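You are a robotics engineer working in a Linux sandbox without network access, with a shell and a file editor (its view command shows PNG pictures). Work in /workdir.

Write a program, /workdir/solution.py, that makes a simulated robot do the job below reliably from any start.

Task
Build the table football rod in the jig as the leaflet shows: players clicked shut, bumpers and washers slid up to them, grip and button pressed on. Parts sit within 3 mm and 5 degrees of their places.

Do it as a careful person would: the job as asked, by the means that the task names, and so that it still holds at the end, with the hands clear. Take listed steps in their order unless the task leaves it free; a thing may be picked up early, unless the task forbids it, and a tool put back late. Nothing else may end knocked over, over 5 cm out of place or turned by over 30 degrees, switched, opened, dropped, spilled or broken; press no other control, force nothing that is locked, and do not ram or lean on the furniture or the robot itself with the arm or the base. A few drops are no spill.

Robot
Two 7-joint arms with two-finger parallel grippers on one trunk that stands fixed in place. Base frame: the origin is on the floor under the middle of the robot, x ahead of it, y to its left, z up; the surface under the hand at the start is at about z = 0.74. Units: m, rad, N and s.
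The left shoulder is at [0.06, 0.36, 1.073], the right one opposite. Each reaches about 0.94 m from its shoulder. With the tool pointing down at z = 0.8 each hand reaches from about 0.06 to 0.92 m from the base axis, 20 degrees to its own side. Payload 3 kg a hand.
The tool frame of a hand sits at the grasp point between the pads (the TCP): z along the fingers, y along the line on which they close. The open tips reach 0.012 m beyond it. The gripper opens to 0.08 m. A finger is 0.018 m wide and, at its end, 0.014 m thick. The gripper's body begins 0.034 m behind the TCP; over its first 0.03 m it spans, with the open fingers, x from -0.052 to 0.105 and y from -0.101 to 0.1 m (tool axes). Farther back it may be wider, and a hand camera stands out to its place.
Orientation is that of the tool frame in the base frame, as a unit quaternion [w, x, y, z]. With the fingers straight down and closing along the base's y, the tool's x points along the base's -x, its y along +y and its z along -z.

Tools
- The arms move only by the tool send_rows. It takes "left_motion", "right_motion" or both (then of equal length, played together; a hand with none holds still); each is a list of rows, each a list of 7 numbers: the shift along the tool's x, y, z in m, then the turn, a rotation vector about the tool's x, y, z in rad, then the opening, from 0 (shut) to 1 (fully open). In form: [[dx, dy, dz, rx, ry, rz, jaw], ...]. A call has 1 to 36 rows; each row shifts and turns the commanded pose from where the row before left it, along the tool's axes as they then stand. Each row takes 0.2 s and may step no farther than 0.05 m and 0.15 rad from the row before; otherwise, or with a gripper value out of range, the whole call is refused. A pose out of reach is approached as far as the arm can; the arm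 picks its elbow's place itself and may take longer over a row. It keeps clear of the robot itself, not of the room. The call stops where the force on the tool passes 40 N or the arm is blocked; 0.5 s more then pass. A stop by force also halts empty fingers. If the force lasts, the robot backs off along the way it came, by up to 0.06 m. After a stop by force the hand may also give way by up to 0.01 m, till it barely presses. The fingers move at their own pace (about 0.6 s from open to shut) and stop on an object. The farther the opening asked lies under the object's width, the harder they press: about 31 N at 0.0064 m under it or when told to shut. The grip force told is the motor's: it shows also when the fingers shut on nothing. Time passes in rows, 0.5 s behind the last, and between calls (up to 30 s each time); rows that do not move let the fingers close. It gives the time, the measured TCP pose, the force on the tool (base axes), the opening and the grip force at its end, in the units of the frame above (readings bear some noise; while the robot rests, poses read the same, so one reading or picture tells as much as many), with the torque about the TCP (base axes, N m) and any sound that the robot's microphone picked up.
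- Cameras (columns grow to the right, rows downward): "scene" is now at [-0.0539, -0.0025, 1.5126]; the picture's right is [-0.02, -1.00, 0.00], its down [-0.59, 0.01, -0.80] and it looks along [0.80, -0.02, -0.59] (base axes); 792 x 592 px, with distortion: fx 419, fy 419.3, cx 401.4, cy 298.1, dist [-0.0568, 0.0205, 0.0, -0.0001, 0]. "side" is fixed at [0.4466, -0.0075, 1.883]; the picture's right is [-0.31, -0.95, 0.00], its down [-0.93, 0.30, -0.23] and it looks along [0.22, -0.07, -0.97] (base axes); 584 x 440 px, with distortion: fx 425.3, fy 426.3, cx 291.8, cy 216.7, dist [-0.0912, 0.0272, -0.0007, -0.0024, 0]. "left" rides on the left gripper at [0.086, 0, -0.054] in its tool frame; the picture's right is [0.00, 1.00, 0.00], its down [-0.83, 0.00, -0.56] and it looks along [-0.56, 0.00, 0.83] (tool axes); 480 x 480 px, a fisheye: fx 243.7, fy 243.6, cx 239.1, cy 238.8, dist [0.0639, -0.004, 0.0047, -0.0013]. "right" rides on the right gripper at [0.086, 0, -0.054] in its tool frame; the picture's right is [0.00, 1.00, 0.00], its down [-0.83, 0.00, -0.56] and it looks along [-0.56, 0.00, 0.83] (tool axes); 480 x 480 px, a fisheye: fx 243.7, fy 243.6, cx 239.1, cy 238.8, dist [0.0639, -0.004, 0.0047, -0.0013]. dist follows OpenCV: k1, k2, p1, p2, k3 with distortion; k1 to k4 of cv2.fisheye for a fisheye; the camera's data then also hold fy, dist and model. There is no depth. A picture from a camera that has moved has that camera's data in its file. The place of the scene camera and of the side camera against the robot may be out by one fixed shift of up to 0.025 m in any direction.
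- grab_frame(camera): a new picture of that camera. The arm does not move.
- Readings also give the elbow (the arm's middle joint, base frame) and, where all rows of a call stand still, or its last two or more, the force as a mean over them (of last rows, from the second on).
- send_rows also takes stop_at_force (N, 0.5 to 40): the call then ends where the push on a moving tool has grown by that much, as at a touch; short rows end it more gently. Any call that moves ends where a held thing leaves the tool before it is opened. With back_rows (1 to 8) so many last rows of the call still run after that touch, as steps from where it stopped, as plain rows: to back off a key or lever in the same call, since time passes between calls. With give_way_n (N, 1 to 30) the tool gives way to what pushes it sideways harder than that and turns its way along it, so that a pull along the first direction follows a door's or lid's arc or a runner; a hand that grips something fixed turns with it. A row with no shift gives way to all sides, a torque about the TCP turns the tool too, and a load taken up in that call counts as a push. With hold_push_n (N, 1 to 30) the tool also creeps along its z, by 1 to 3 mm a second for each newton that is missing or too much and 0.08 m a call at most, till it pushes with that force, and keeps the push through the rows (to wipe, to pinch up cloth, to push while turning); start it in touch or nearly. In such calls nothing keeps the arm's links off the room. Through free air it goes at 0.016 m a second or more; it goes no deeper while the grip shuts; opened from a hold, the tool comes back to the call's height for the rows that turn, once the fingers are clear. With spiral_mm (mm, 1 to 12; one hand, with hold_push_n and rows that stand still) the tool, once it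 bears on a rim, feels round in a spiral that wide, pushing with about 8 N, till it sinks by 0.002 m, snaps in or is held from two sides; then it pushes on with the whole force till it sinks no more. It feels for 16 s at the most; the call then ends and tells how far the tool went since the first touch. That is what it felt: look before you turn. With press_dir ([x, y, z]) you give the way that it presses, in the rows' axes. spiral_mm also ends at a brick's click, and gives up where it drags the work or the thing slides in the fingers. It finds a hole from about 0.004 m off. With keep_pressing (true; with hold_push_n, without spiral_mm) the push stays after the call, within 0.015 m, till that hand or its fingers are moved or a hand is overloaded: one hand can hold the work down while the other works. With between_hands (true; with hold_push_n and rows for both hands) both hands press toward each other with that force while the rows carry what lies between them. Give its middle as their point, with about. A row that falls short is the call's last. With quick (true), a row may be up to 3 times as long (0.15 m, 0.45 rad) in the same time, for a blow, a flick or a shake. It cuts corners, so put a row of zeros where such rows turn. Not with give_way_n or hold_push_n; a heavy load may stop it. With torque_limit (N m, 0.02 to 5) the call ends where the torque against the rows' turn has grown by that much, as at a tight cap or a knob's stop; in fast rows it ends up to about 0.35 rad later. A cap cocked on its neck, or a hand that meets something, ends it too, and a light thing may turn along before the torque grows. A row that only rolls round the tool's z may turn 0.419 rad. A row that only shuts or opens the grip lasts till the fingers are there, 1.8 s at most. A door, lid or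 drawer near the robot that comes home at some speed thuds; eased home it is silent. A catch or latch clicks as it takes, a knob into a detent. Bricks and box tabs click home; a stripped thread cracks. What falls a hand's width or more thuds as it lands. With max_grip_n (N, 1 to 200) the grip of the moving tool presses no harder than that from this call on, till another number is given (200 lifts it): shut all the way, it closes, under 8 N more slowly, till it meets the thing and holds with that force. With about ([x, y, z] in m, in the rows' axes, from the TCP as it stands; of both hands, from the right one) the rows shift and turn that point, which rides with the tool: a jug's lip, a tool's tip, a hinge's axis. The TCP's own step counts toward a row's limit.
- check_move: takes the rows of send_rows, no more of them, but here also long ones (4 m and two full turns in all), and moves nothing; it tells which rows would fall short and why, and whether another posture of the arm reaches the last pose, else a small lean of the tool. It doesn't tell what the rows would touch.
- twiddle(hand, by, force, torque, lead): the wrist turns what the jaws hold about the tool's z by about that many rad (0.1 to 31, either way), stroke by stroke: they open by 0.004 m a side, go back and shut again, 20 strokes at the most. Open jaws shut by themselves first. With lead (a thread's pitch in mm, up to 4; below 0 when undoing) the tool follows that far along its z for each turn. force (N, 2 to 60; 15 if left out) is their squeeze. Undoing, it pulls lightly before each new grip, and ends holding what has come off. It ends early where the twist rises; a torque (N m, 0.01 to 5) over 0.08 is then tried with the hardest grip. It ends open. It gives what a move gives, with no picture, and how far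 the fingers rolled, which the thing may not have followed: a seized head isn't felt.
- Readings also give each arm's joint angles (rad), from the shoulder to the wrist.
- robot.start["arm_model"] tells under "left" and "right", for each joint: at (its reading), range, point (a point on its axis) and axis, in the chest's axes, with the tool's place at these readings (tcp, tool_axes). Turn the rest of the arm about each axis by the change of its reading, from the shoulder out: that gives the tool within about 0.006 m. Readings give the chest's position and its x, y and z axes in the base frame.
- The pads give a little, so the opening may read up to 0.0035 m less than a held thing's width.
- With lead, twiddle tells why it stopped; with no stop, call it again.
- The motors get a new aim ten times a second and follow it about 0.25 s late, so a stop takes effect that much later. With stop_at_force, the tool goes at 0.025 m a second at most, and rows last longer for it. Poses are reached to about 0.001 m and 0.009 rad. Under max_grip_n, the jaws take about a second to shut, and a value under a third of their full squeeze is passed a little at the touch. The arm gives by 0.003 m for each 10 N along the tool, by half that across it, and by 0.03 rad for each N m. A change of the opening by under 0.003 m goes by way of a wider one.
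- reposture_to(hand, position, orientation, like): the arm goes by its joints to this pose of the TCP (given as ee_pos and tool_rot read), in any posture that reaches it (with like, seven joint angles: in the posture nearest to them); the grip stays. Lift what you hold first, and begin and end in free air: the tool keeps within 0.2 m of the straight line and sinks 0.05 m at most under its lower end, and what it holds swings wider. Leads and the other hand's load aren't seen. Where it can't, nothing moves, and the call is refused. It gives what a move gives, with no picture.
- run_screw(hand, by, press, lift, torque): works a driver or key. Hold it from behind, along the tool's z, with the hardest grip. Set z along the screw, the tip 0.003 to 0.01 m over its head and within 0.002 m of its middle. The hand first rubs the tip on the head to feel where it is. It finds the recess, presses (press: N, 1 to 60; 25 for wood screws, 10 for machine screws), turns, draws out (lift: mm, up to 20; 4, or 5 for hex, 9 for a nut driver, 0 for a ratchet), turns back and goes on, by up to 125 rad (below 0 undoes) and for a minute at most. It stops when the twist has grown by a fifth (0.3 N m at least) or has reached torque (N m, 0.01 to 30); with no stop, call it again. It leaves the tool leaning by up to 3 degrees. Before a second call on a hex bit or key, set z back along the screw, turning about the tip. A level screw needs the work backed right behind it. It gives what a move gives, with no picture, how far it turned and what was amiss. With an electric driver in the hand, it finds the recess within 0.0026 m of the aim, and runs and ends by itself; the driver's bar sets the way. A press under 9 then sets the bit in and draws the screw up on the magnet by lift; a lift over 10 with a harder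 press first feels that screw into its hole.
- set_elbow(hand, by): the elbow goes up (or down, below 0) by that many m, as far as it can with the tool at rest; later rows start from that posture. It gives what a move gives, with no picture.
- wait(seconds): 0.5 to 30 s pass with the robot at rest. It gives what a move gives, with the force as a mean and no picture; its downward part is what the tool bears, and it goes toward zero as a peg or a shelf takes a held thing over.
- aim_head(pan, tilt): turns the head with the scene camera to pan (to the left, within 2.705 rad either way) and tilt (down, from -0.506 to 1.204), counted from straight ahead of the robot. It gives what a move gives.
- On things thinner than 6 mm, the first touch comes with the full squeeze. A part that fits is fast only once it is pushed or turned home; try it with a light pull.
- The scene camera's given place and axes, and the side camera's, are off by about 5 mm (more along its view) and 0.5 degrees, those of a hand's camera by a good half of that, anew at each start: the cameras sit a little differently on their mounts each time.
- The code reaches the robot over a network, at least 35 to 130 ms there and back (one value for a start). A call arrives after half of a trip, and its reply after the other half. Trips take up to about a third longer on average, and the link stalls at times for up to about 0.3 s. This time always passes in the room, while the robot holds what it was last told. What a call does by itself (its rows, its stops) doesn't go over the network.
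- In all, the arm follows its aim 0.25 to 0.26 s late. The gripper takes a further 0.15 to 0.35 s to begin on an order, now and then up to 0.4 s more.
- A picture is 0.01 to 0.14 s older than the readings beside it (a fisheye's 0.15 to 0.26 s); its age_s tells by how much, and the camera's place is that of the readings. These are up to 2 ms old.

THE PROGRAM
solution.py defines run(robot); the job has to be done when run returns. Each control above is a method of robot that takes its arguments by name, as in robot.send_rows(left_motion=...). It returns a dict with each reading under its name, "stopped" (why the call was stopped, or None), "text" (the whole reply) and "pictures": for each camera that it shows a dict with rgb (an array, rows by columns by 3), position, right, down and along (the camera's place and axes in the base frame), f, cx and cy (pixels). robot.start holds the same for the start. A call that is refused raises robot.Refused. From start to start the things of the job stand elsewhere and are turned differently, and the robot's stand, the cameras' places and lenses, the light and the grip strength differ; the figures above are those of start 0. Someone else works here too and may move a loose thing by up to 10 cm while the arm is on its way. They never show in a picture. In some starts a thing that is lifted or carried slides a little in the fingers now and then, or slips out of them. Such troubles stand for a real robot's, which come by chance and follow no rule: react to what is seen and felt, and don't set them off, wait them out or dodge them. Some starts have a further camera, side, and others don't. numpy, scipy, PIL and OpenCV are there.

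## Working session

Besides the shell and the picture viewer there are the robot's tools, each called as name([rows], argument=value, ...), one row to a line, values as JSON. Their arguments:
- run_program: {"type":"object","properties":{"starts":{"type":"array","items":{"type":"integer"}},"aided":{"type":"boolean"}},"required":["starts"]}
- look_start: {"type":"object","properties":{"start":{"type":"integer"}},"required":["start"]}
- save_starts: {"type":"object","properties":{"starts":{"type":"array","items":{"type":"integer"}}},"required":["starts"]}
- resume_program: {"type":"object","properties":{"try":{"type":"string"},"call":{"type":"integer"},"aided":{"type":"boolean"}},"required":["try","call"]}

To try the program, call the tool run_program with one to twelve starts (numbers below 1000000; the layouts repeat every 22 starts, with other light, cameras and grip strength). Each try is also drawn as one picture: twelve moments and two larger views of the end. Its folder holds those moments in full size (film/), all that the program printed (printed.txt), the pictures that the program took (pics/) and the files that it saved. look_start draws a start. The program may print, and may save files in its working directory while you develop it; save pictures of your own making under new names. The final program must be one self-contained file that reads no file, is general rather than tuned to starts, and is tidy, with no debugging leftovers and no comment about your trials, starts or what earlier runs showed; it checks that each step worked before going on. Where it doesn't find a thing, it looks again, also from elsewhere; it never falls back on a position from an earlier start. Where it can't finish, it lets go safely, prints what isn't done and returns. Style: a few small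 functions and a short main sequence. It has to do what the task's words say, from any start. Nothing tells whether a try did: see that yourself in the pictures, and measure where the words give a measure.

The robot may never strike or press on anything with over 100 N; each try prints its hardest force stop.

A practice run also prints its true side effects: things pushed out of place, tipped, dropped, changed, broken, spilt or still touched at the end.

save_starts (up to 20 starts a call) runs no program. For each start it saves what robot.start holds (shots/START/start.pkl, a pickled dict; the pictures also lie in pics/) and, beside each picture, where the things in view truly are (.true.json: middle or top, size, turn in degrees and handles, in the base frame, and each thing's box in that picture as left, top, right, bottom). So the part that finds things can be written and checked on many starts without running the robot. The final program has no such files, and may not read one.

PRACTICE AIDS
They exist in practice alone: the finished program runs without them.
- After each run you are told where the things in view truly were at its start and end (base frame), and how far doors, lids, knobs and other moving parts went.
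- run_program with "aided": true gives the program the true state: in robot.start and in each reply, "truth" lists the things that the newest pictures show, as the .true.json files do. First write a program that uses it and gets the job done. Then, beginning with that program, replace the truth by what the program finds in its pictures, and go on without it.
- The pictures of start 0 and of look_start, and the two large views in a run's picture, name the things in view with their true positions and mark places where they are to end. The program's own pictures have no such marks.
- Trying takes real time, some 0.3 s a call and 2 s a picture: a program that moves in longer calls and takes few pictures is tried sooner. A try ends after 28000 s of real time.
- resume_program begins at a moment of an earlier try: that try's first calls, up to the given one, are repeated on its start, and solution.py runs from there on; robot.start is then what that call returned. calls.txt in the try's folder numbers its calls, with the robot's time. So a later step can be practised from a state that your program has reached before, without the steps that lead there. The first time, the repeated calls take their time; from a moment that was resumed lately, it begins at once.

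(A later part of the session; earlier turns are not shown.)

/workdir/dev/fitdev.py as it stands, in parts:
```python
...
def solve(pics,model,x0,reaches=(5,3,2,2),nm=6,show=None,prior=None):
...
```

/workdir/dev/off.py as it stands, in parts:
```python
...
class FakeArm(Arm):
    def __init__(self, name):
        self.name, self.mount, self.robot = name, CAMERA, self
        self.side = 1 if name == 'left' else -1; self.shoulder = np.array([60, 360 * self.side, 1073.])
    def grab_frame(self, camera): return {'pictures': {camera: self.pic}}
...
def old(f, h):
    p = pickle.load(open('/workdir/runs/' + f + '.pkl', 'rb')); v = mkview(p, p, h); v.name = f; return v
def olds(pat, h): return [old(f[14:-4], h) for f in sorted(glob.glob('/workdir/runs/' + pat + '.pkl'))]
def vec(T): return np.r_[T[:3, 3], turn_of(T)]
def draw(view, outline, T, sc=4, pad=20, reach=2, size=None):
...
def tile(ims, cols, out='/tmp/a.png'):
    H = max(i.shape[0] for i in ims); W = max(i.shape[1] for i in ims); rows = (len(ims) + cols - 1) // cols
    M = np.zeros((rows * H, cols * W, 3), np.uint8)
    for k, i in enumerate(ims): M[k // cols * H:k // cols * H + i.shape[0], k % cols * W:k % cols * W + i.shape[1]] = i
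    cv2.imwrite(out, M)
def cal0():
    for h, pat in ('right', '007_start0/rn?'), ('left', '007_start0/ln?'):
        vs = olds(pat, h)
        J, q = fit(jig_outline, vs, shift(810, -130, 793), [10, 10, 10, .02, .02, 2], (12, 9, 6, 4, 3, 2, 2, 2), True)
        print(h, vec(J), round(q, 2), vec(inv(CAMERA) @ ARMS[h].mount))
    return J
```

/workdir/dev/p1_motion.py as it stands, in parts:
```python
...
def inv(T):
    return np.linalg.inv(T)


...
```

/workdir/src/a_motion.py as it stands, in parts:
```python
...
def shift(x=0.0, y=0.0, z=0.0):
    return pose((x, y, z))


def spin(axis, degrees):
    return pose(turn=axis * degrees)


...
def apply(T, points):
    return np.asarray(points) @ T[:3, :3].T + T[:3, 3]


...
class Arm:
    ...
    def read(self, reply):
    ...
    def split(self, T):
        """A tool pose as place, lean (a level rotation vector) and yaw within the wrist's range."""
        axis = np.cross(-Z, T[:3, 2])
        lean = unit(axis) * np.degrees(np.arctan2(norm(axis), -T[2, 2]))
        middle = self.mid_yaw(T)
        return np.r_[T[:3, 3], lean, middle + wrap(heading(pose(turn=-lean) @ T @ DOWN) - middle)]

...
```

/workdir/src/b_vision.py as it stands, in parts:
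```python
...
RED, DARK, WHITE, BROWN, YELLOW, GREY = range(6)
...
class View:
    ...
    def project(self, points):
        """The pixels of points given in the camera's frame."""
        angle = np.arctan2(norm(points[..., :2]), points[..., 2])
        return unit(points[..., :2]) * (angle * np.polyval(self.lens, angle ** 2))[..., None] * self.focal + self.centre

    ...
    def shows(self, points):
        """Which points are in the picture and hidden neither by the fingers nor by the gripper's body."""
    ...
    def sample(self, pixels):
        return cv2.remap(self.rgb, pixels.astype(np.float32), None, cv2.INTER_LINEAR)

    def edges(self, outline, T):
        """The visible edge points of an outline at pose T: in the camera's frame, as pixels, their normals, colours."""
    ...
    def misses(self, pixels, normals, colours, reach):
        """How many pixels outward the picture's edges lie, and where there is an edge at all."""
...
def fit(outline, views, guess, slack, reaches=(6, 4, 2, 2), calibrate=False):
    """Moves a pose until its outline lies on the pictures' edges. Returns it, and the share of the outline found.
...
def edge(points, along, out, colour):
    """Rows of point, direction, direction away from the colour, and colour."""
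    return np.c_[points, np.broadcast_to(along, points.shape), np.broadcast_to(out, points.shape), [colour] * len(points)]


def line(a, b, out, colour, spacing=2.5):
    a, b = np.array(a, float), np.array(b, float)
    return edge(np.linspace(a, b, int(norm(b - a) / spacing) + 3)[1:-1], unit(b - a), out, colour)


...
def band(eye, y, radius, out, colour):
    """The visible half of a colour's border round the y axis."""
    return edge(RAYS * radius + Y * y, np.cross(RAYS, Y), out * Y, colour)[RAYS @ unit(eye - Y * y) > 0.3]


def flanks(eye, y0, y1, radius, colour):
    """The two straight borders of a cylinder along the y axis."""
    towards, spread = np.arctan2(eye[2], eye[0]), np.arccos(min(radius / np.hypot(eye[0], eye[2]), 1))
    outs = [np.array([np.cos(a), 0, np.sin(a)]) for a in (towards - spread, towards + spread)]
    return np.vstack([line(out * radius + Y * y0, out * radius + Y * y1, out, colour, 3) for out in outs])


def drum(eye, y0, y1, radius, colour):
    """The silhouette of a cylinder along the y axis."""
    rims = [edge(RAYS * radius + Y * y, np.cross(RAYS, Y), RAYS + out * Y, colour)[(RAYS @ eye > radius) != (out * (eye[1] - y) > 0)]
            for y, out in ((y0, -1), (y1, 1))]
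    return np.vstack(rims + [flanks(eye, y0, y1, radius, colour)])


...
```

View /tmp/a.png

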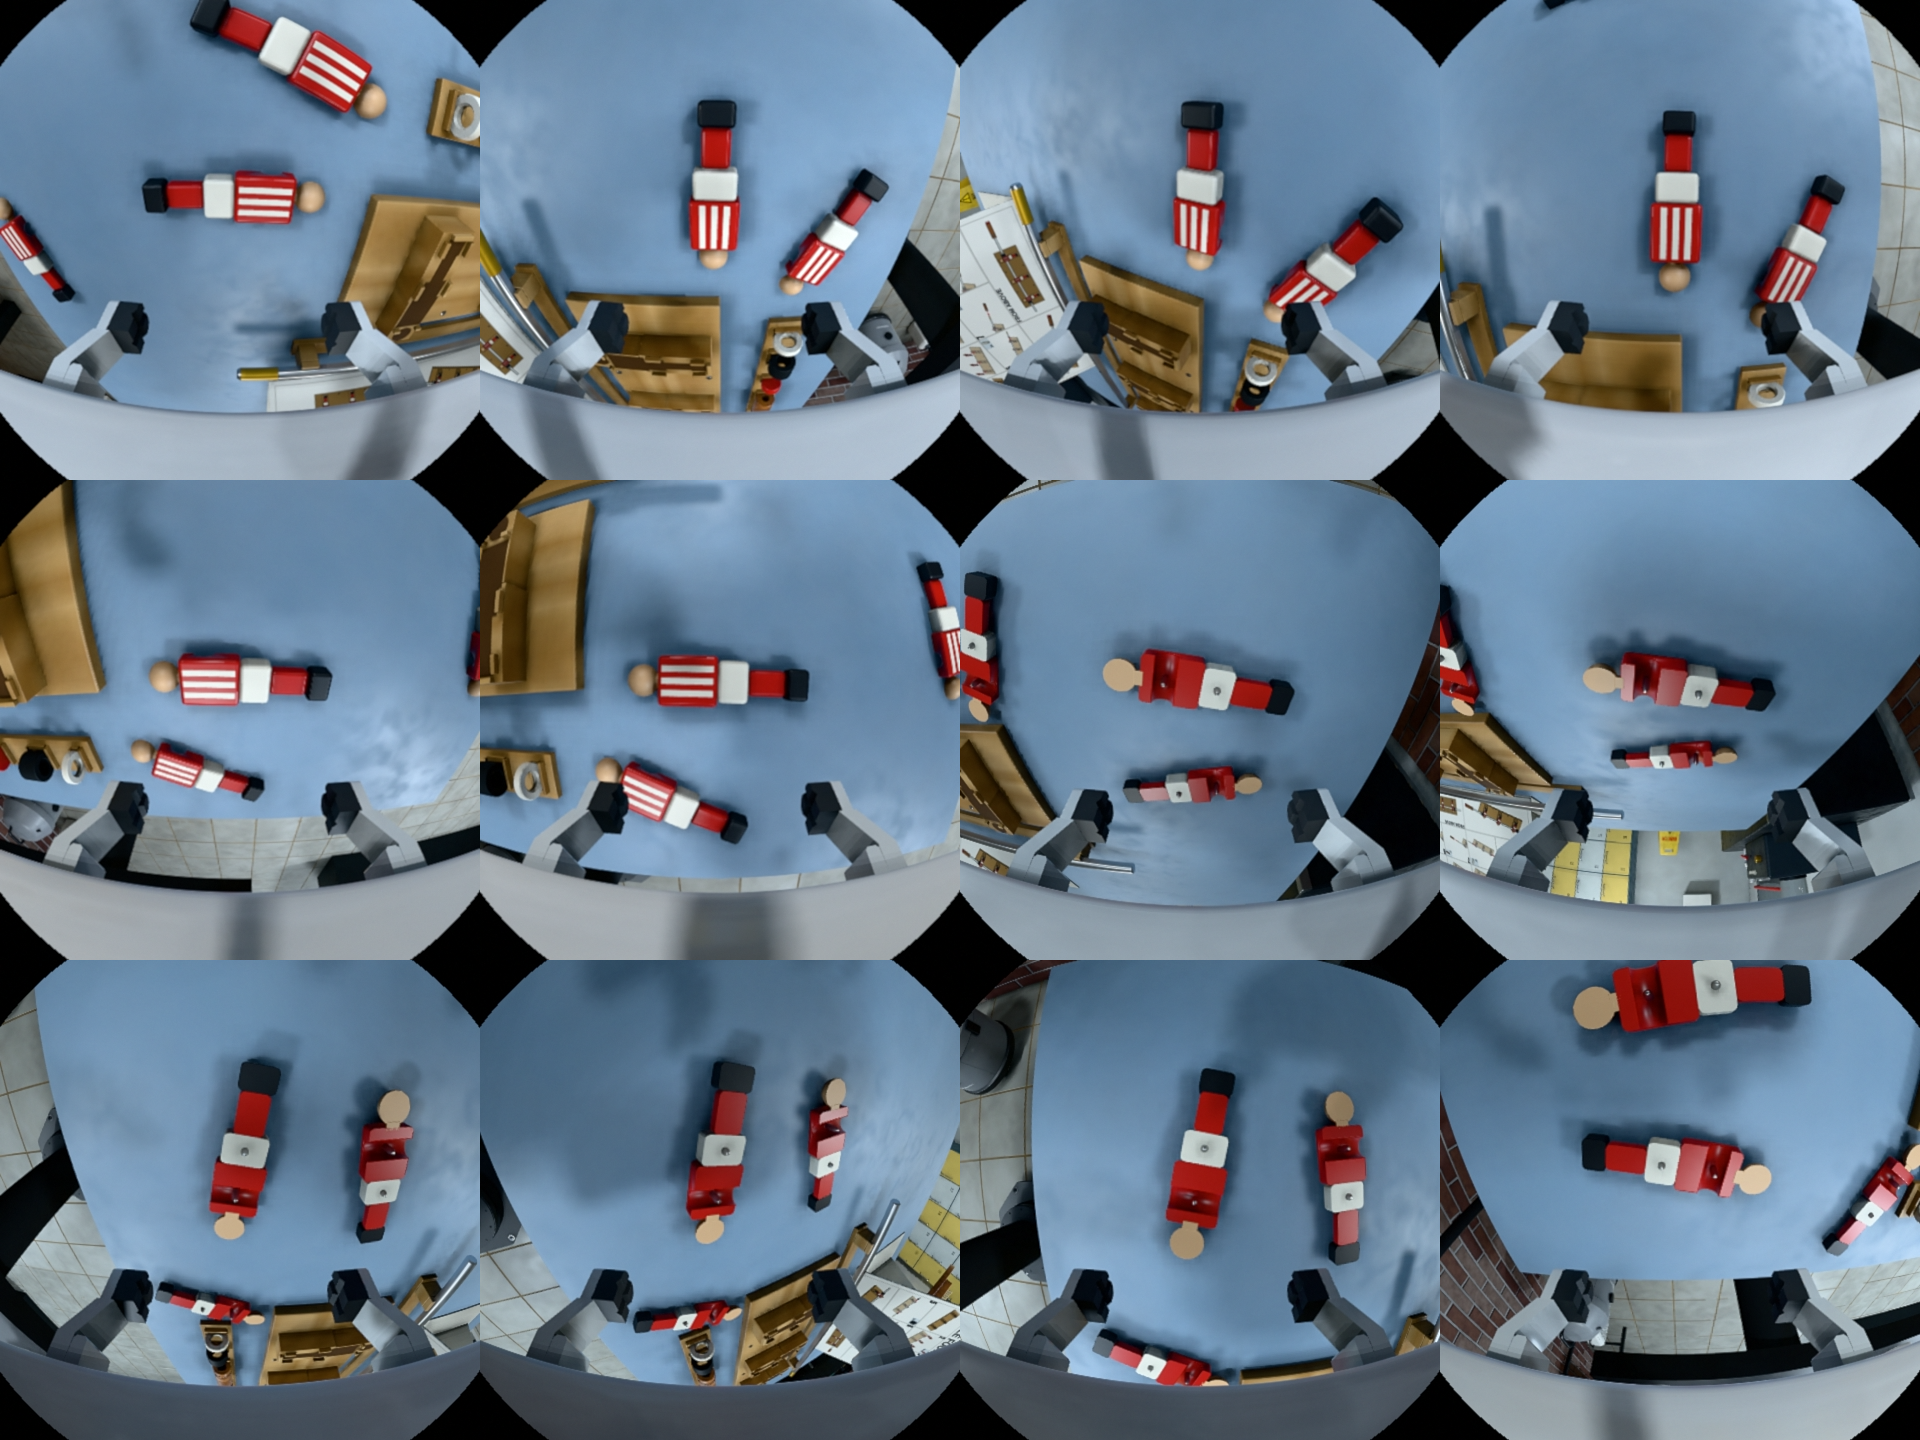

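```bash
cd /workdir/dev; cat > shellfit.py <<'E'
exec(open('/workdir/dev/off.py').read())
from scipy.optimize import least_squares
J=cal0()
names='uf0 uf1 ul1 us1 ut1 hf hl hs ht tf tl ts tt rho jst s0 s1 sw sp'.split()
p0=np.array([-85.5,-70,-44,-24,15.5,11,9,14,17,13,11,12.5,13,2.5,11,-21,13.2,2.3,8])
def outline(eye,back,p):
    uf0,uf1,ul1,us1,ut1,hf,hl,hs,ht,tf,tl,ts,tt,rho,jst,s0,s1,sw,sp=p
    e=np.array([eye[0],eye[1],back*eye[2]+6.5]); L=[]; tags=[]
    def border(axis,s,wall,lo,hi,t,colour,tag,joint=None):
        sec=[(wall,0),(wall,t-rho),(wall-s*.3*rho,t-.3*rho),(wall-s*rho,t)]
        if joint is not None: sec=[(wall,0)] if e[2]<0 else [(w,max(d,joint)) for w,d in sec]
        w,d=max(sec,key=lambda c:s*(c[0]-e[axis])/abs(e[2]-c[1]))
        n=max(2,int(abs(round(hi0[tag][1]-hi0[tag][0]))/2.5)) if tag in hi0 else 0
        hi0.setdefault(tag,(lo,hi)); n=max(2,int(abs(hi0[tag][1]-hi0[tag][0])/2.5))
        k=np.linspace(lo,hi,n+2)[1:-1]; P=np.zeros((n,3)); P[:,axis]=w; P[:,1-axis]=k; P[:,2]=back*(d-6.5)
        L.append(edge(P,np.eye(3)[1-axis],s*np.eye(3)[axis],colour)); tags.extend([tag]*n)
    for s in -1,1:
        border(1,s,s*hf,uf0+2,uf1-2,tf,DARK,'foot'); border(1,s,s*hl,uf1+3,ul1-3,tl,RED,'leg'); border(1,s,s*hs,ul1+2,us1-2,ts,WHITE,'shorts')
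        border(1,s,s*ht,us1+1,-8,tt,RED,'torso1'); border(1,s,s*ht,8,ut1-1,tt,RED,'torso2'); border(0,1,ut1,s*9,s*15,tt,RED,'shoulder')
    border(0,-1,uf0,-9,9,tf,DARK,'sole'); border(0,1,uf1,-7,7,tf,DARK,'ankle',tl); border(0,-1,ul1,-7,7,ts,WHITE,'hem',tl); border(0,1,us1,-12,12,ts,WHITE,'waist',jst)
    if back>0:
        for v in -sp,0,sp:
            for s in -1,1:
                k=np.linspace(s0+2,s1-2,6); L.append(edge(np.c_[k,k*0+v+s*sw,k*0+tt-6.5],X,s*Y,WHITE)); tags.extend(['stripe']*6)
                L.append(edge(np.array([[s0 if s<0 else s1,v,tt-6.5]]),Y,s*X,WHITE)); tags.append('send')
    outline.tags=np.array(tags)
    return np.vstack(L)
hi0={}
def sh(x,y,yaw): return shift(x,y,746.8)@spin(Z,yaw+90)@shift(22.5)
rs=olds('007_start0/rs?','right'); lp=olds('007_start0/lp?','left')
items=[[1,rs,sh(714,-464,-2)],[1,rs,sh(624,-427,-24)],[-1,lp,sh(672,287,170)],[-1,lp,sh(776,279,8)]]
p=p0.copy()
for it in range(5):
    H=[]
    for I in items:
        I[2],q=fit(lambda e:outline(e,I[0],p),I[1],I[2],[3,3,.001,.001,.001,3],(4,3,2))
        if it==4: print(vec(I[2]),q)
        for v in I[1]:
            M=inv(v.camera)@I[2]; eye=inv(M)[:3,3]; E=outline(eye,I[0],p); vis=v.shows(apply(I[2],E[:,:3])); tags=outline.tags[vis]
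            if not vis.any(): continue
            P,uv,n,c=v.edges(lambda e:outline(e,I[0],p),I[2]); m,ok=v.misses(uv,n,c,3 if it<2 else 2)
            H.append((v,I[0],M,eye,vis,uv+m[:,None]*n,n,ok,tags))
    def res(p): return np.r_[np.concatenate([((v.project(apply(M,outline(eye,b,p)[vis,:3]))-h)*n).sum(1)[ok] for v,b,M,eye,vis,h,n,ok,t in H]),(p-p0)*0.05]
    s=least_squares(res,p,loss='cauchy',f_scale=0.3); p=s.x
print(dict(zip(names,p.round(2).tolist())))
T=np.concatenate([np.char.add(h[8][h[7]],str(h[1])) for h in H]); A=np.concatenate([np.char.add(h[8],str(h[1])) for h in H]); r=s.fun[:len(T)]
for t in sorted(set(A)): print(t,(T==t).sum(),(A==t).sum(),np.median(r[T==t]).round(2),np.median(abs(r[T==t])).round(2))
tile([draw(v,lambda e:outline(e,I[0],p),I[2],size=480) for I in (items[0],items[2]) for v in I[1][:6]],4)
E
python3 shellfit.py
```

```text
right [ 809.87 -129.71  793.28   -0.01    0.      0.12] 0.9 [ 2.74  1.82 -0.18  0.08 -0.04  0.07]
left [ 810.36 -129.73  793.37    0.01   -0.      0.04] 0.88 [ 0.03 -1.19  2.33  0.02 -0.1   0.02]
[ 714.29 -441.32  746.8     0.     -0.     88.12] 0.9771505376344086
[ 633.78 -406.5   746.8     0.     -0.     65.68] 0.9402560455192034
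[ 668.49  264.55  746.8    -0.     -0.   -100.18] 0.9965156794425087
[772.32 301.95 746.8    0.    -0.    98.16] 0.992619926199262
{'uf0': -85.73, 'uf1': -69.83, 'ul1': -43.96, 'us1': -24.0, 'ut1': 15.96, 'hf': 10.91, 'hl': 8.97, 'hs': 13.98, 'ht': 16.82, 'tf': 12.53, 'tl': 8.57, 'ts': 12.39, 'tt': 12.83, 'rho': 2.35, 'jst': 10.56, 's0': -21.13, 's1': 13.41, 'sw': 2.22, 'sp': 7.99}
ankle-1 70 70 0.11 0.18
ankle1 60 60 -0.89 0.89
foot-1 108 108 0.01 0.13
foot1 92 92 0.02 0.2
hem-1 70 70 -0.01 0.14
hem1 59 60 0.12 0.33
leg-1 216 216 -0.0 0.15
leg1 191 191 0.02 0.16
send1 65 70 0.02 0.21
shorts-1 162 162 -0.01 0.15
shorts1 144 144 0.05 0.19
shoulder-1 53 56 0.09 0.23
shoulder1 41 46 -0.02 0.2
sole-1 90 91 -0.02 0.19
sole1 80 80 0.17 0.28
stripe1 410 415 0.0 0.13
torso1-1 162 162 -0.04 0.19
torso11 138 138 0.02 0.15
torso2-1 55 55 0.13 0.2
torso21 42 43 0.12 0.21
waist-1 126 126 -0.14 0.16
waist1 108 108 0.42 0.42
```

View /tmp/a.png

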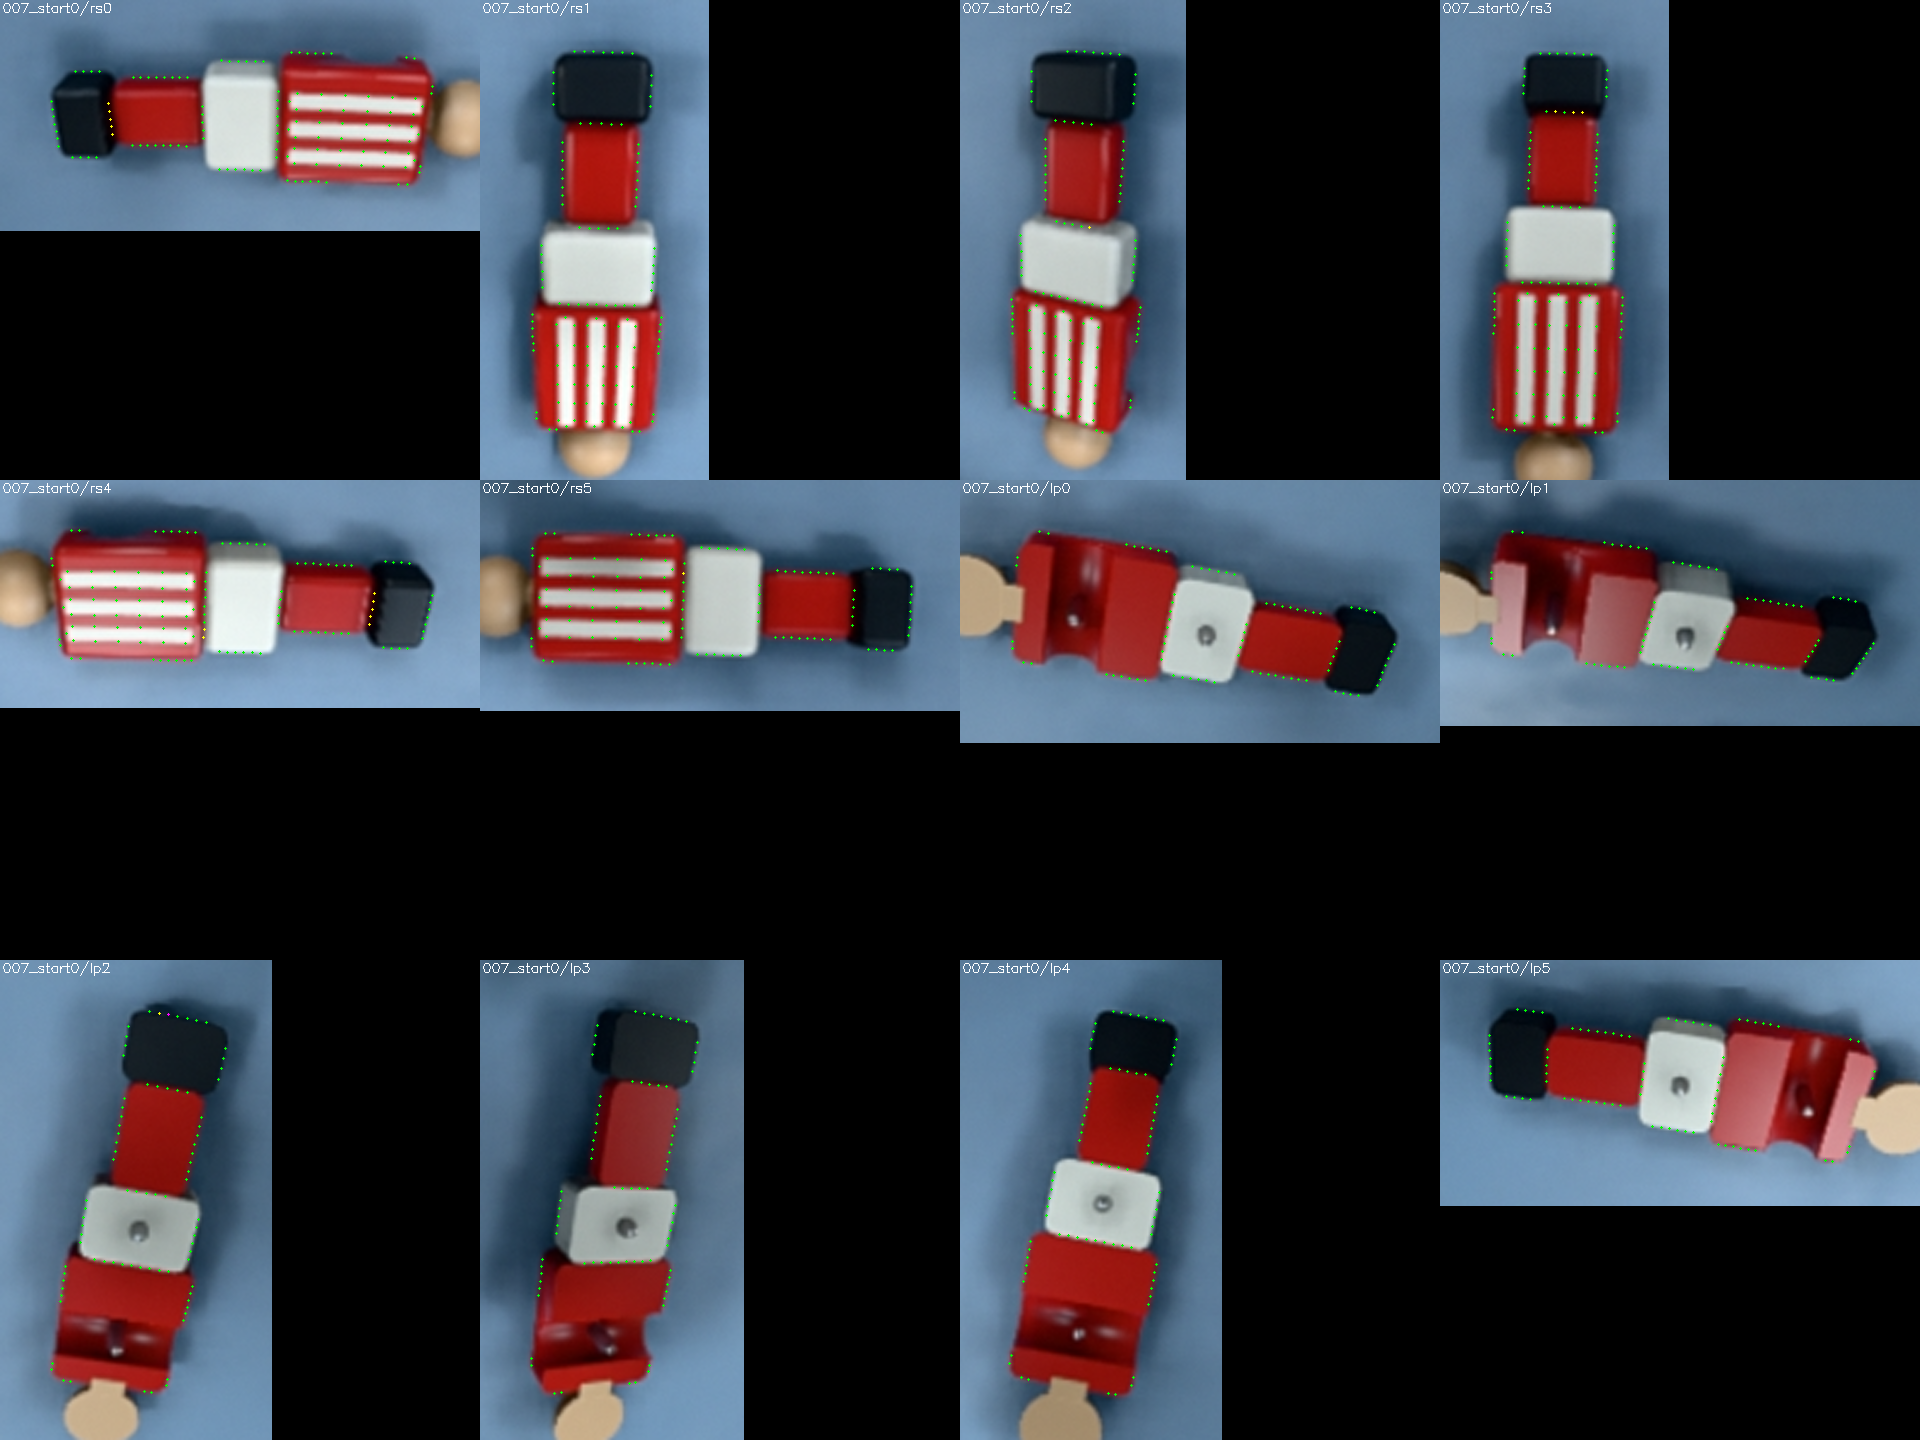

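```bash
cd /workdir/dev; cat >> ../src/b_vision.py <<'E'
def shell_outline(eye, back):
    """Half a player, head along x, from the middle of its thickness at the groove. back is +1 if its back is up."""
    seen = np.array([eye[0], eye[1], back * eye[2] + 6.5])

    def border(axis, out, wall, span, thick, colour, joint=0.0):
        """The silhouette of a wall that is sharp at the mating face (depth 0) and rounded at the back."""
        section = [(0, joint), (0, thick - 2.5), (0.75, thick - 0.75), (2.5, thick)] if seen[2] > 0 or not joint else [(0, 0)]
        inset, depth = max(section, key=lambda c: (out * (wall - seen[axis]) - c[0]) / (abs(seen[2] - c[1]) + 1e-6))
        ends = [np.r_[np.roll([wall - out * inset, along], axis), back * (depth - 6.5)] for along in span]
        return line(*ends, out * np.eye(3)[axis], colour)

    lines = [border(0, -1, -85.8, (-8, 8), 12.6, DARK), border(0, 1, -70, (-7, 7), 12.6, DARK, 6.5),
             border(0, -1, -44, (-7, 7), 12.6, WHITE, 8), border(0, 1, -24, (-11, 11), 12.6, WHITE, 10)]
    for side in (-1, 1):
        lines.append(border(0, 1, 16, (9 * side, 15 * side), 13, RED))
        for span, half, thick, colour in (((-84, -72), 11, 12.6, DARK), ((-67, -47), 9, 8.7, RED), ((-42, -26), 14, 12.6, WHITE),
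                                          ((-23, -8), 16.9, 13, RED), ((8, 15), 16.9, 13, RED)):
            lines.append(border(1, side, side * half, span, thick, colour))
    return np.vstack(lines)


def pegged_outline(eye):
    return shell_outline(eye, -1)


def striped_outline(eye):
    stripes = [line((-19, y + 2.2 * side, 6.4), (11, y + 2.2 * side, 6.4), side * Y, WHITE, 6) for y in (-8, 0, 8) for side in (-1, 1)]
    ends = [line((x, y - 1, 6.4), (x, y + 1, 6.4), out * X, WHITE) for y in (-8, 0, 8) for x, out in ((-21.1, -1), (13.4, 1))]
    return np.vstack([shell_outline(eye, 1)] + (stripes + ends if eye[2] > 10 else []))


E
cat > roundfit.py <<'E'
exec(open('/workdir/dev/off.py').read())
from scipy.optimize import least_squares
J=cal0()
rb=olds('007_start0/rb?','right'); rg=olds('007_start0/rg?','right'); lb=olds('007_start0/lb?','left')
def tune(name,outline,p0,items,slack):
    p=np.array(p0,float); p0=p.copy()
    for it in range(5):
        H=[]
        for I in items:
            I[1],q=fit(lambda e:outline(e,p),I[0],I[1],slack,(4,3,2))
            if it==4: print(name,vec(I[1]),round(q,2))
            for v in I[0]:
                M=inv(v.camera)@I[1]; eye=inv(M)[:3,3]; E=outline(eye,p); vis=v.shows(apply(I[1],E[:,:3]))
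                if not vis.any(): continue
                P,uv,n,c=v.edges(lambda e:outline(e,p),I[1]); m,ok=v.misses(uv,n,c,3 if it<2 else 2)
                H.append((v,M,eye,vis,uv+m[:,None]*n,n,ok,E))
        cols=[]
        def res(q):
            out=[]
            for v,M,eye,vis,h,n,ok,E in H:
                F=outline(eye,q)
                if F.shape!=E.shape: F=E
                out.append(((v.project(apply(M,F[vis,:3]))-h)*n).sum(1)[ok])
            return np.concatenate(out)
        r=res(p); Jm=np.array([(res(p+1e-3*e)-r)/1e-3 for e in np.eye(len(p))]).T; d=np.zeros(len(p))
        for k in range(8):
            w=1/(.1+(r+Jm@d)**2); d=-np.linalg.solve(Jm.T*w@Jm+np.eye(len(p))*.5,Jm.T*w@r)
        p=p+d
    print(name,p,np.median(abs(r)).round(2))
    return [draw(v,lambda e:outline(e,p),items[0][1],size=310,pad=10) for v in items[0][0][:6]]
S=[3,3,3,2,.001,3]
ims=tune('washer',lambda e,p:drum(e,-p[0],p[0],p[1],WHITE),[3.4,15],[[rb,shift(641.5,-316,763.3)],[lb,shift(641.3,56,763.3)]],S)
ims+=tune('bumper',lambda e,p:drum(e,-p[0],p[0],p[1],DARK),[11.9,15],[[rb,shift(639,-265,763.3)],[lb,shift(639,5,763.3)]],S)
ims+=tune('button',lambda e,p:np.vstack([drum(e,-p[0],p[0],p[1],RED)]+([drum(e,p[3]-2,p[3],p[2],RED)] if e[1]>0 else [])),[5.9,13,5,14],[[rg,shift(641,-203.2,761.3)]],S)
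ims+=tune('grip',lambda e,p:np.vstack([drum(e,-p[0],p[0],p[1],BROWN)]+[band(e,p[2]+k*p[3]+s*p[4],p[1],s,DARK) for k in (-1,0,1) for s in (-1,1)]),[47.9,14.4,30,6,1],[[rg,shift(641,-100,762.5)]],S)
rr=olds('007_start0/rr?','right')+olds('008_start0/rodR0','right'); lr=olds('007_start0/lr?','left')+olds('008_start0/rodL0','left')
ims+=tune('yellow',lambda e,p:np.vstack([flanks(e,-20,20,p[1],YELLOW),band(e,-p[0],p[1],-1,YELLOW),band(e,p[0],p[1],1,YELLOW)]),[21,7],[[rr,shift(905,-439.5,777)]],[3,3,3,.1,.001,.1])+[ims[0]*0]*2
ims+=tune('steel',lambda e,p:drum(e,-50,0,p[0],GREY),[7],[[lr,shift(905,205,777)]],[3,3,3,.1,.001,.1])
tile(ims,6)
E
python3 roundfit.py
```

```text
right [ 809.87 -129.71  793.28   -0.01    0.      0.12] 0.9 [ 2.74  1.82 -0.18  0.08 -0.04  0.07]
left [ 810.36 -129.73  793.37    0.01   -0.      0.04] 0.88 [ 0.03 -1.19  2.33  0.02 -0.1   0.02]
washer [ 641.63 -315.76  763.24    0.8    -0.     -0.42] 0.76
washer [641.43  56.24 763.11   0.34  -0.     0.16] 0.73
washer [ 2.92 14.93] 0.41
bumper [ 638.64 -264.86  762.46   -0.92    0.     -0.22] 0.88
bumper [638.62   4.97 762.68  -1.76  -0.     0.08] 0.93
bumper [11.76 14.82] 0.29
button [ 641.1  -202.33  760.97    3.98    0.01    0.05] 0.73
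button [ 5.72 13.12  4.73 12.94] 0.28
grip [ 641.46 -100.58  762.17    1.8     0.      1.07] 0.64
grip [47.65 14.36 30.    5.89  0.99] 0.35
yellow [ 904.9  -440.13  777.23   -0.03   -0.     -0.06] 0.96
yellow [20.24  6.76] 0.22
steel [904.86 198.15 777.09  -0.05  -0.     0.05] 0.4
steel [6.88] 0.3
```

View /tmp/a.png

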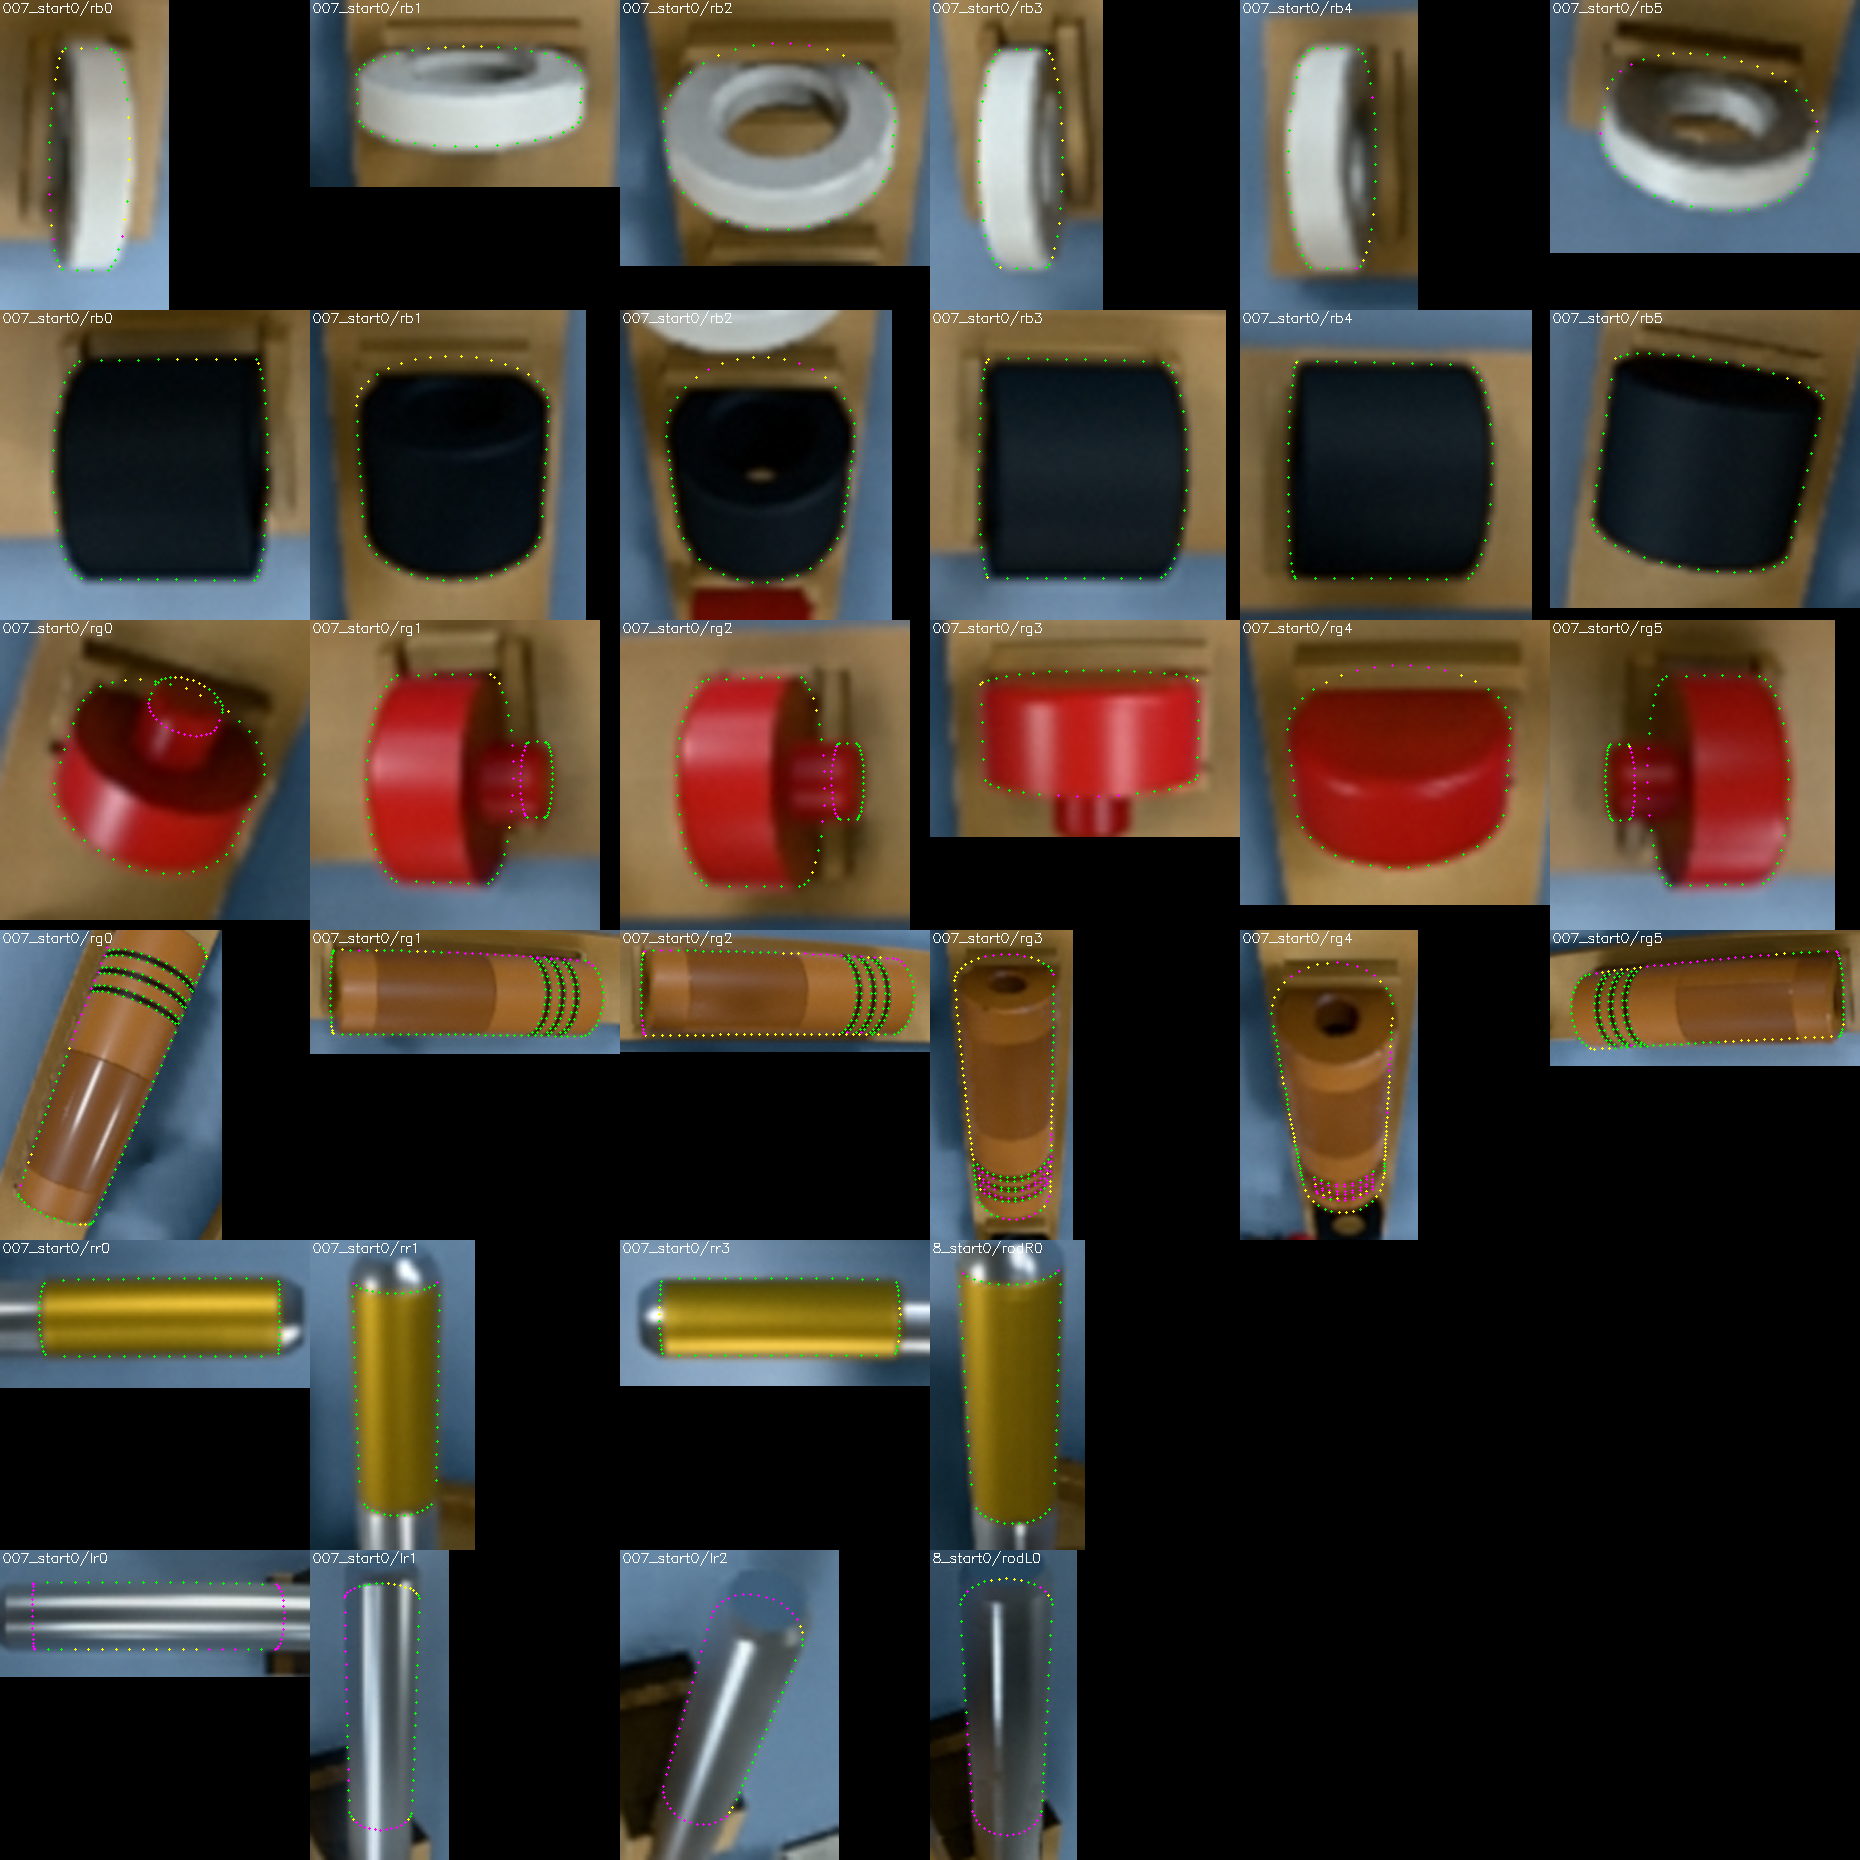

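```bash
cd /workdir/dev; cat > /tmp/t.py <<'E'
exec(open('/workdir/dev/off.py').read())
J=cal0()
def ortho(v,z,xr,yr,res=0.25,g=10):
    a=np.arange(*xr,res); b=np.arange(yr[1],yr[0],-res)
    P=np.stack(np.broadcast_arrays(a[None],b[:,None],z),-1)
    im=v.sample(v.project(apply(inv(v.camera)@J,P)))[:,:,::-1].astype(np.uint8).copy()
    for k in np.arange(np.ceil(xr[0]/g),xr[1]/g)*g:
        x=int((k-xr[0])/res); im[::6,x]=(0,255,0); cv2.putText(im,f'{k:.0f}',(x+1,10),0,0.35,(0,255,255),1)
    for k in np.arange(np.ceil(yr[0]/g),yr[1]/g)*g:
        y=int((yr[1]-k)/res); im[min(y,len(im)-1),::6]=(0,255,0); cv2.putText(im,f'{k:.0f}',(0,y-1),0,0.35,(0,255,255),1)
    return im
rb=olds('007_start0/rb?','right'); rn=olds('007_start0/rn?','right'); rr=olds('007_start0/rr?','right')
print({t['name']:t['size'] for t in rb[0].truth})
tile([ortho(rb[0],-41,(-200,-50),(-240,-130)),ortho(rb[3],-45,(-200,-50),(-240,-130)),ortho(rn[0],-13,(-100,50),(-230,-120)),ortho(rr[0],-41,(-20,130),(-300,-190)),ortho(rr[0],-14,(-20,130),(-300,-190)),ortho(old('013_start0/washer4','right'),-14,(-20,130),(-300,-190))],3)
E
python3 /tmp/t.py
```

```text
right [ 809.87 -129.71  793.28   -0.01    0.      0.12] 0.9 [ 2.74  1.82 -0.18  0.08 -0.04  0.07]
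left [ 810.36 -129.73  793.37    0.01   -0.      0.04] 0.88 [ 0.03 -1.19  2.33  0.02 -0.1   0.02]Traceback (most recent call last):
  File "/tmp/t.py", line 13, in <module>
    print({t['name']:t['size'] for t in rb[0].truth})
                     ~^^^^^^^^
KeyError: 'size'
```

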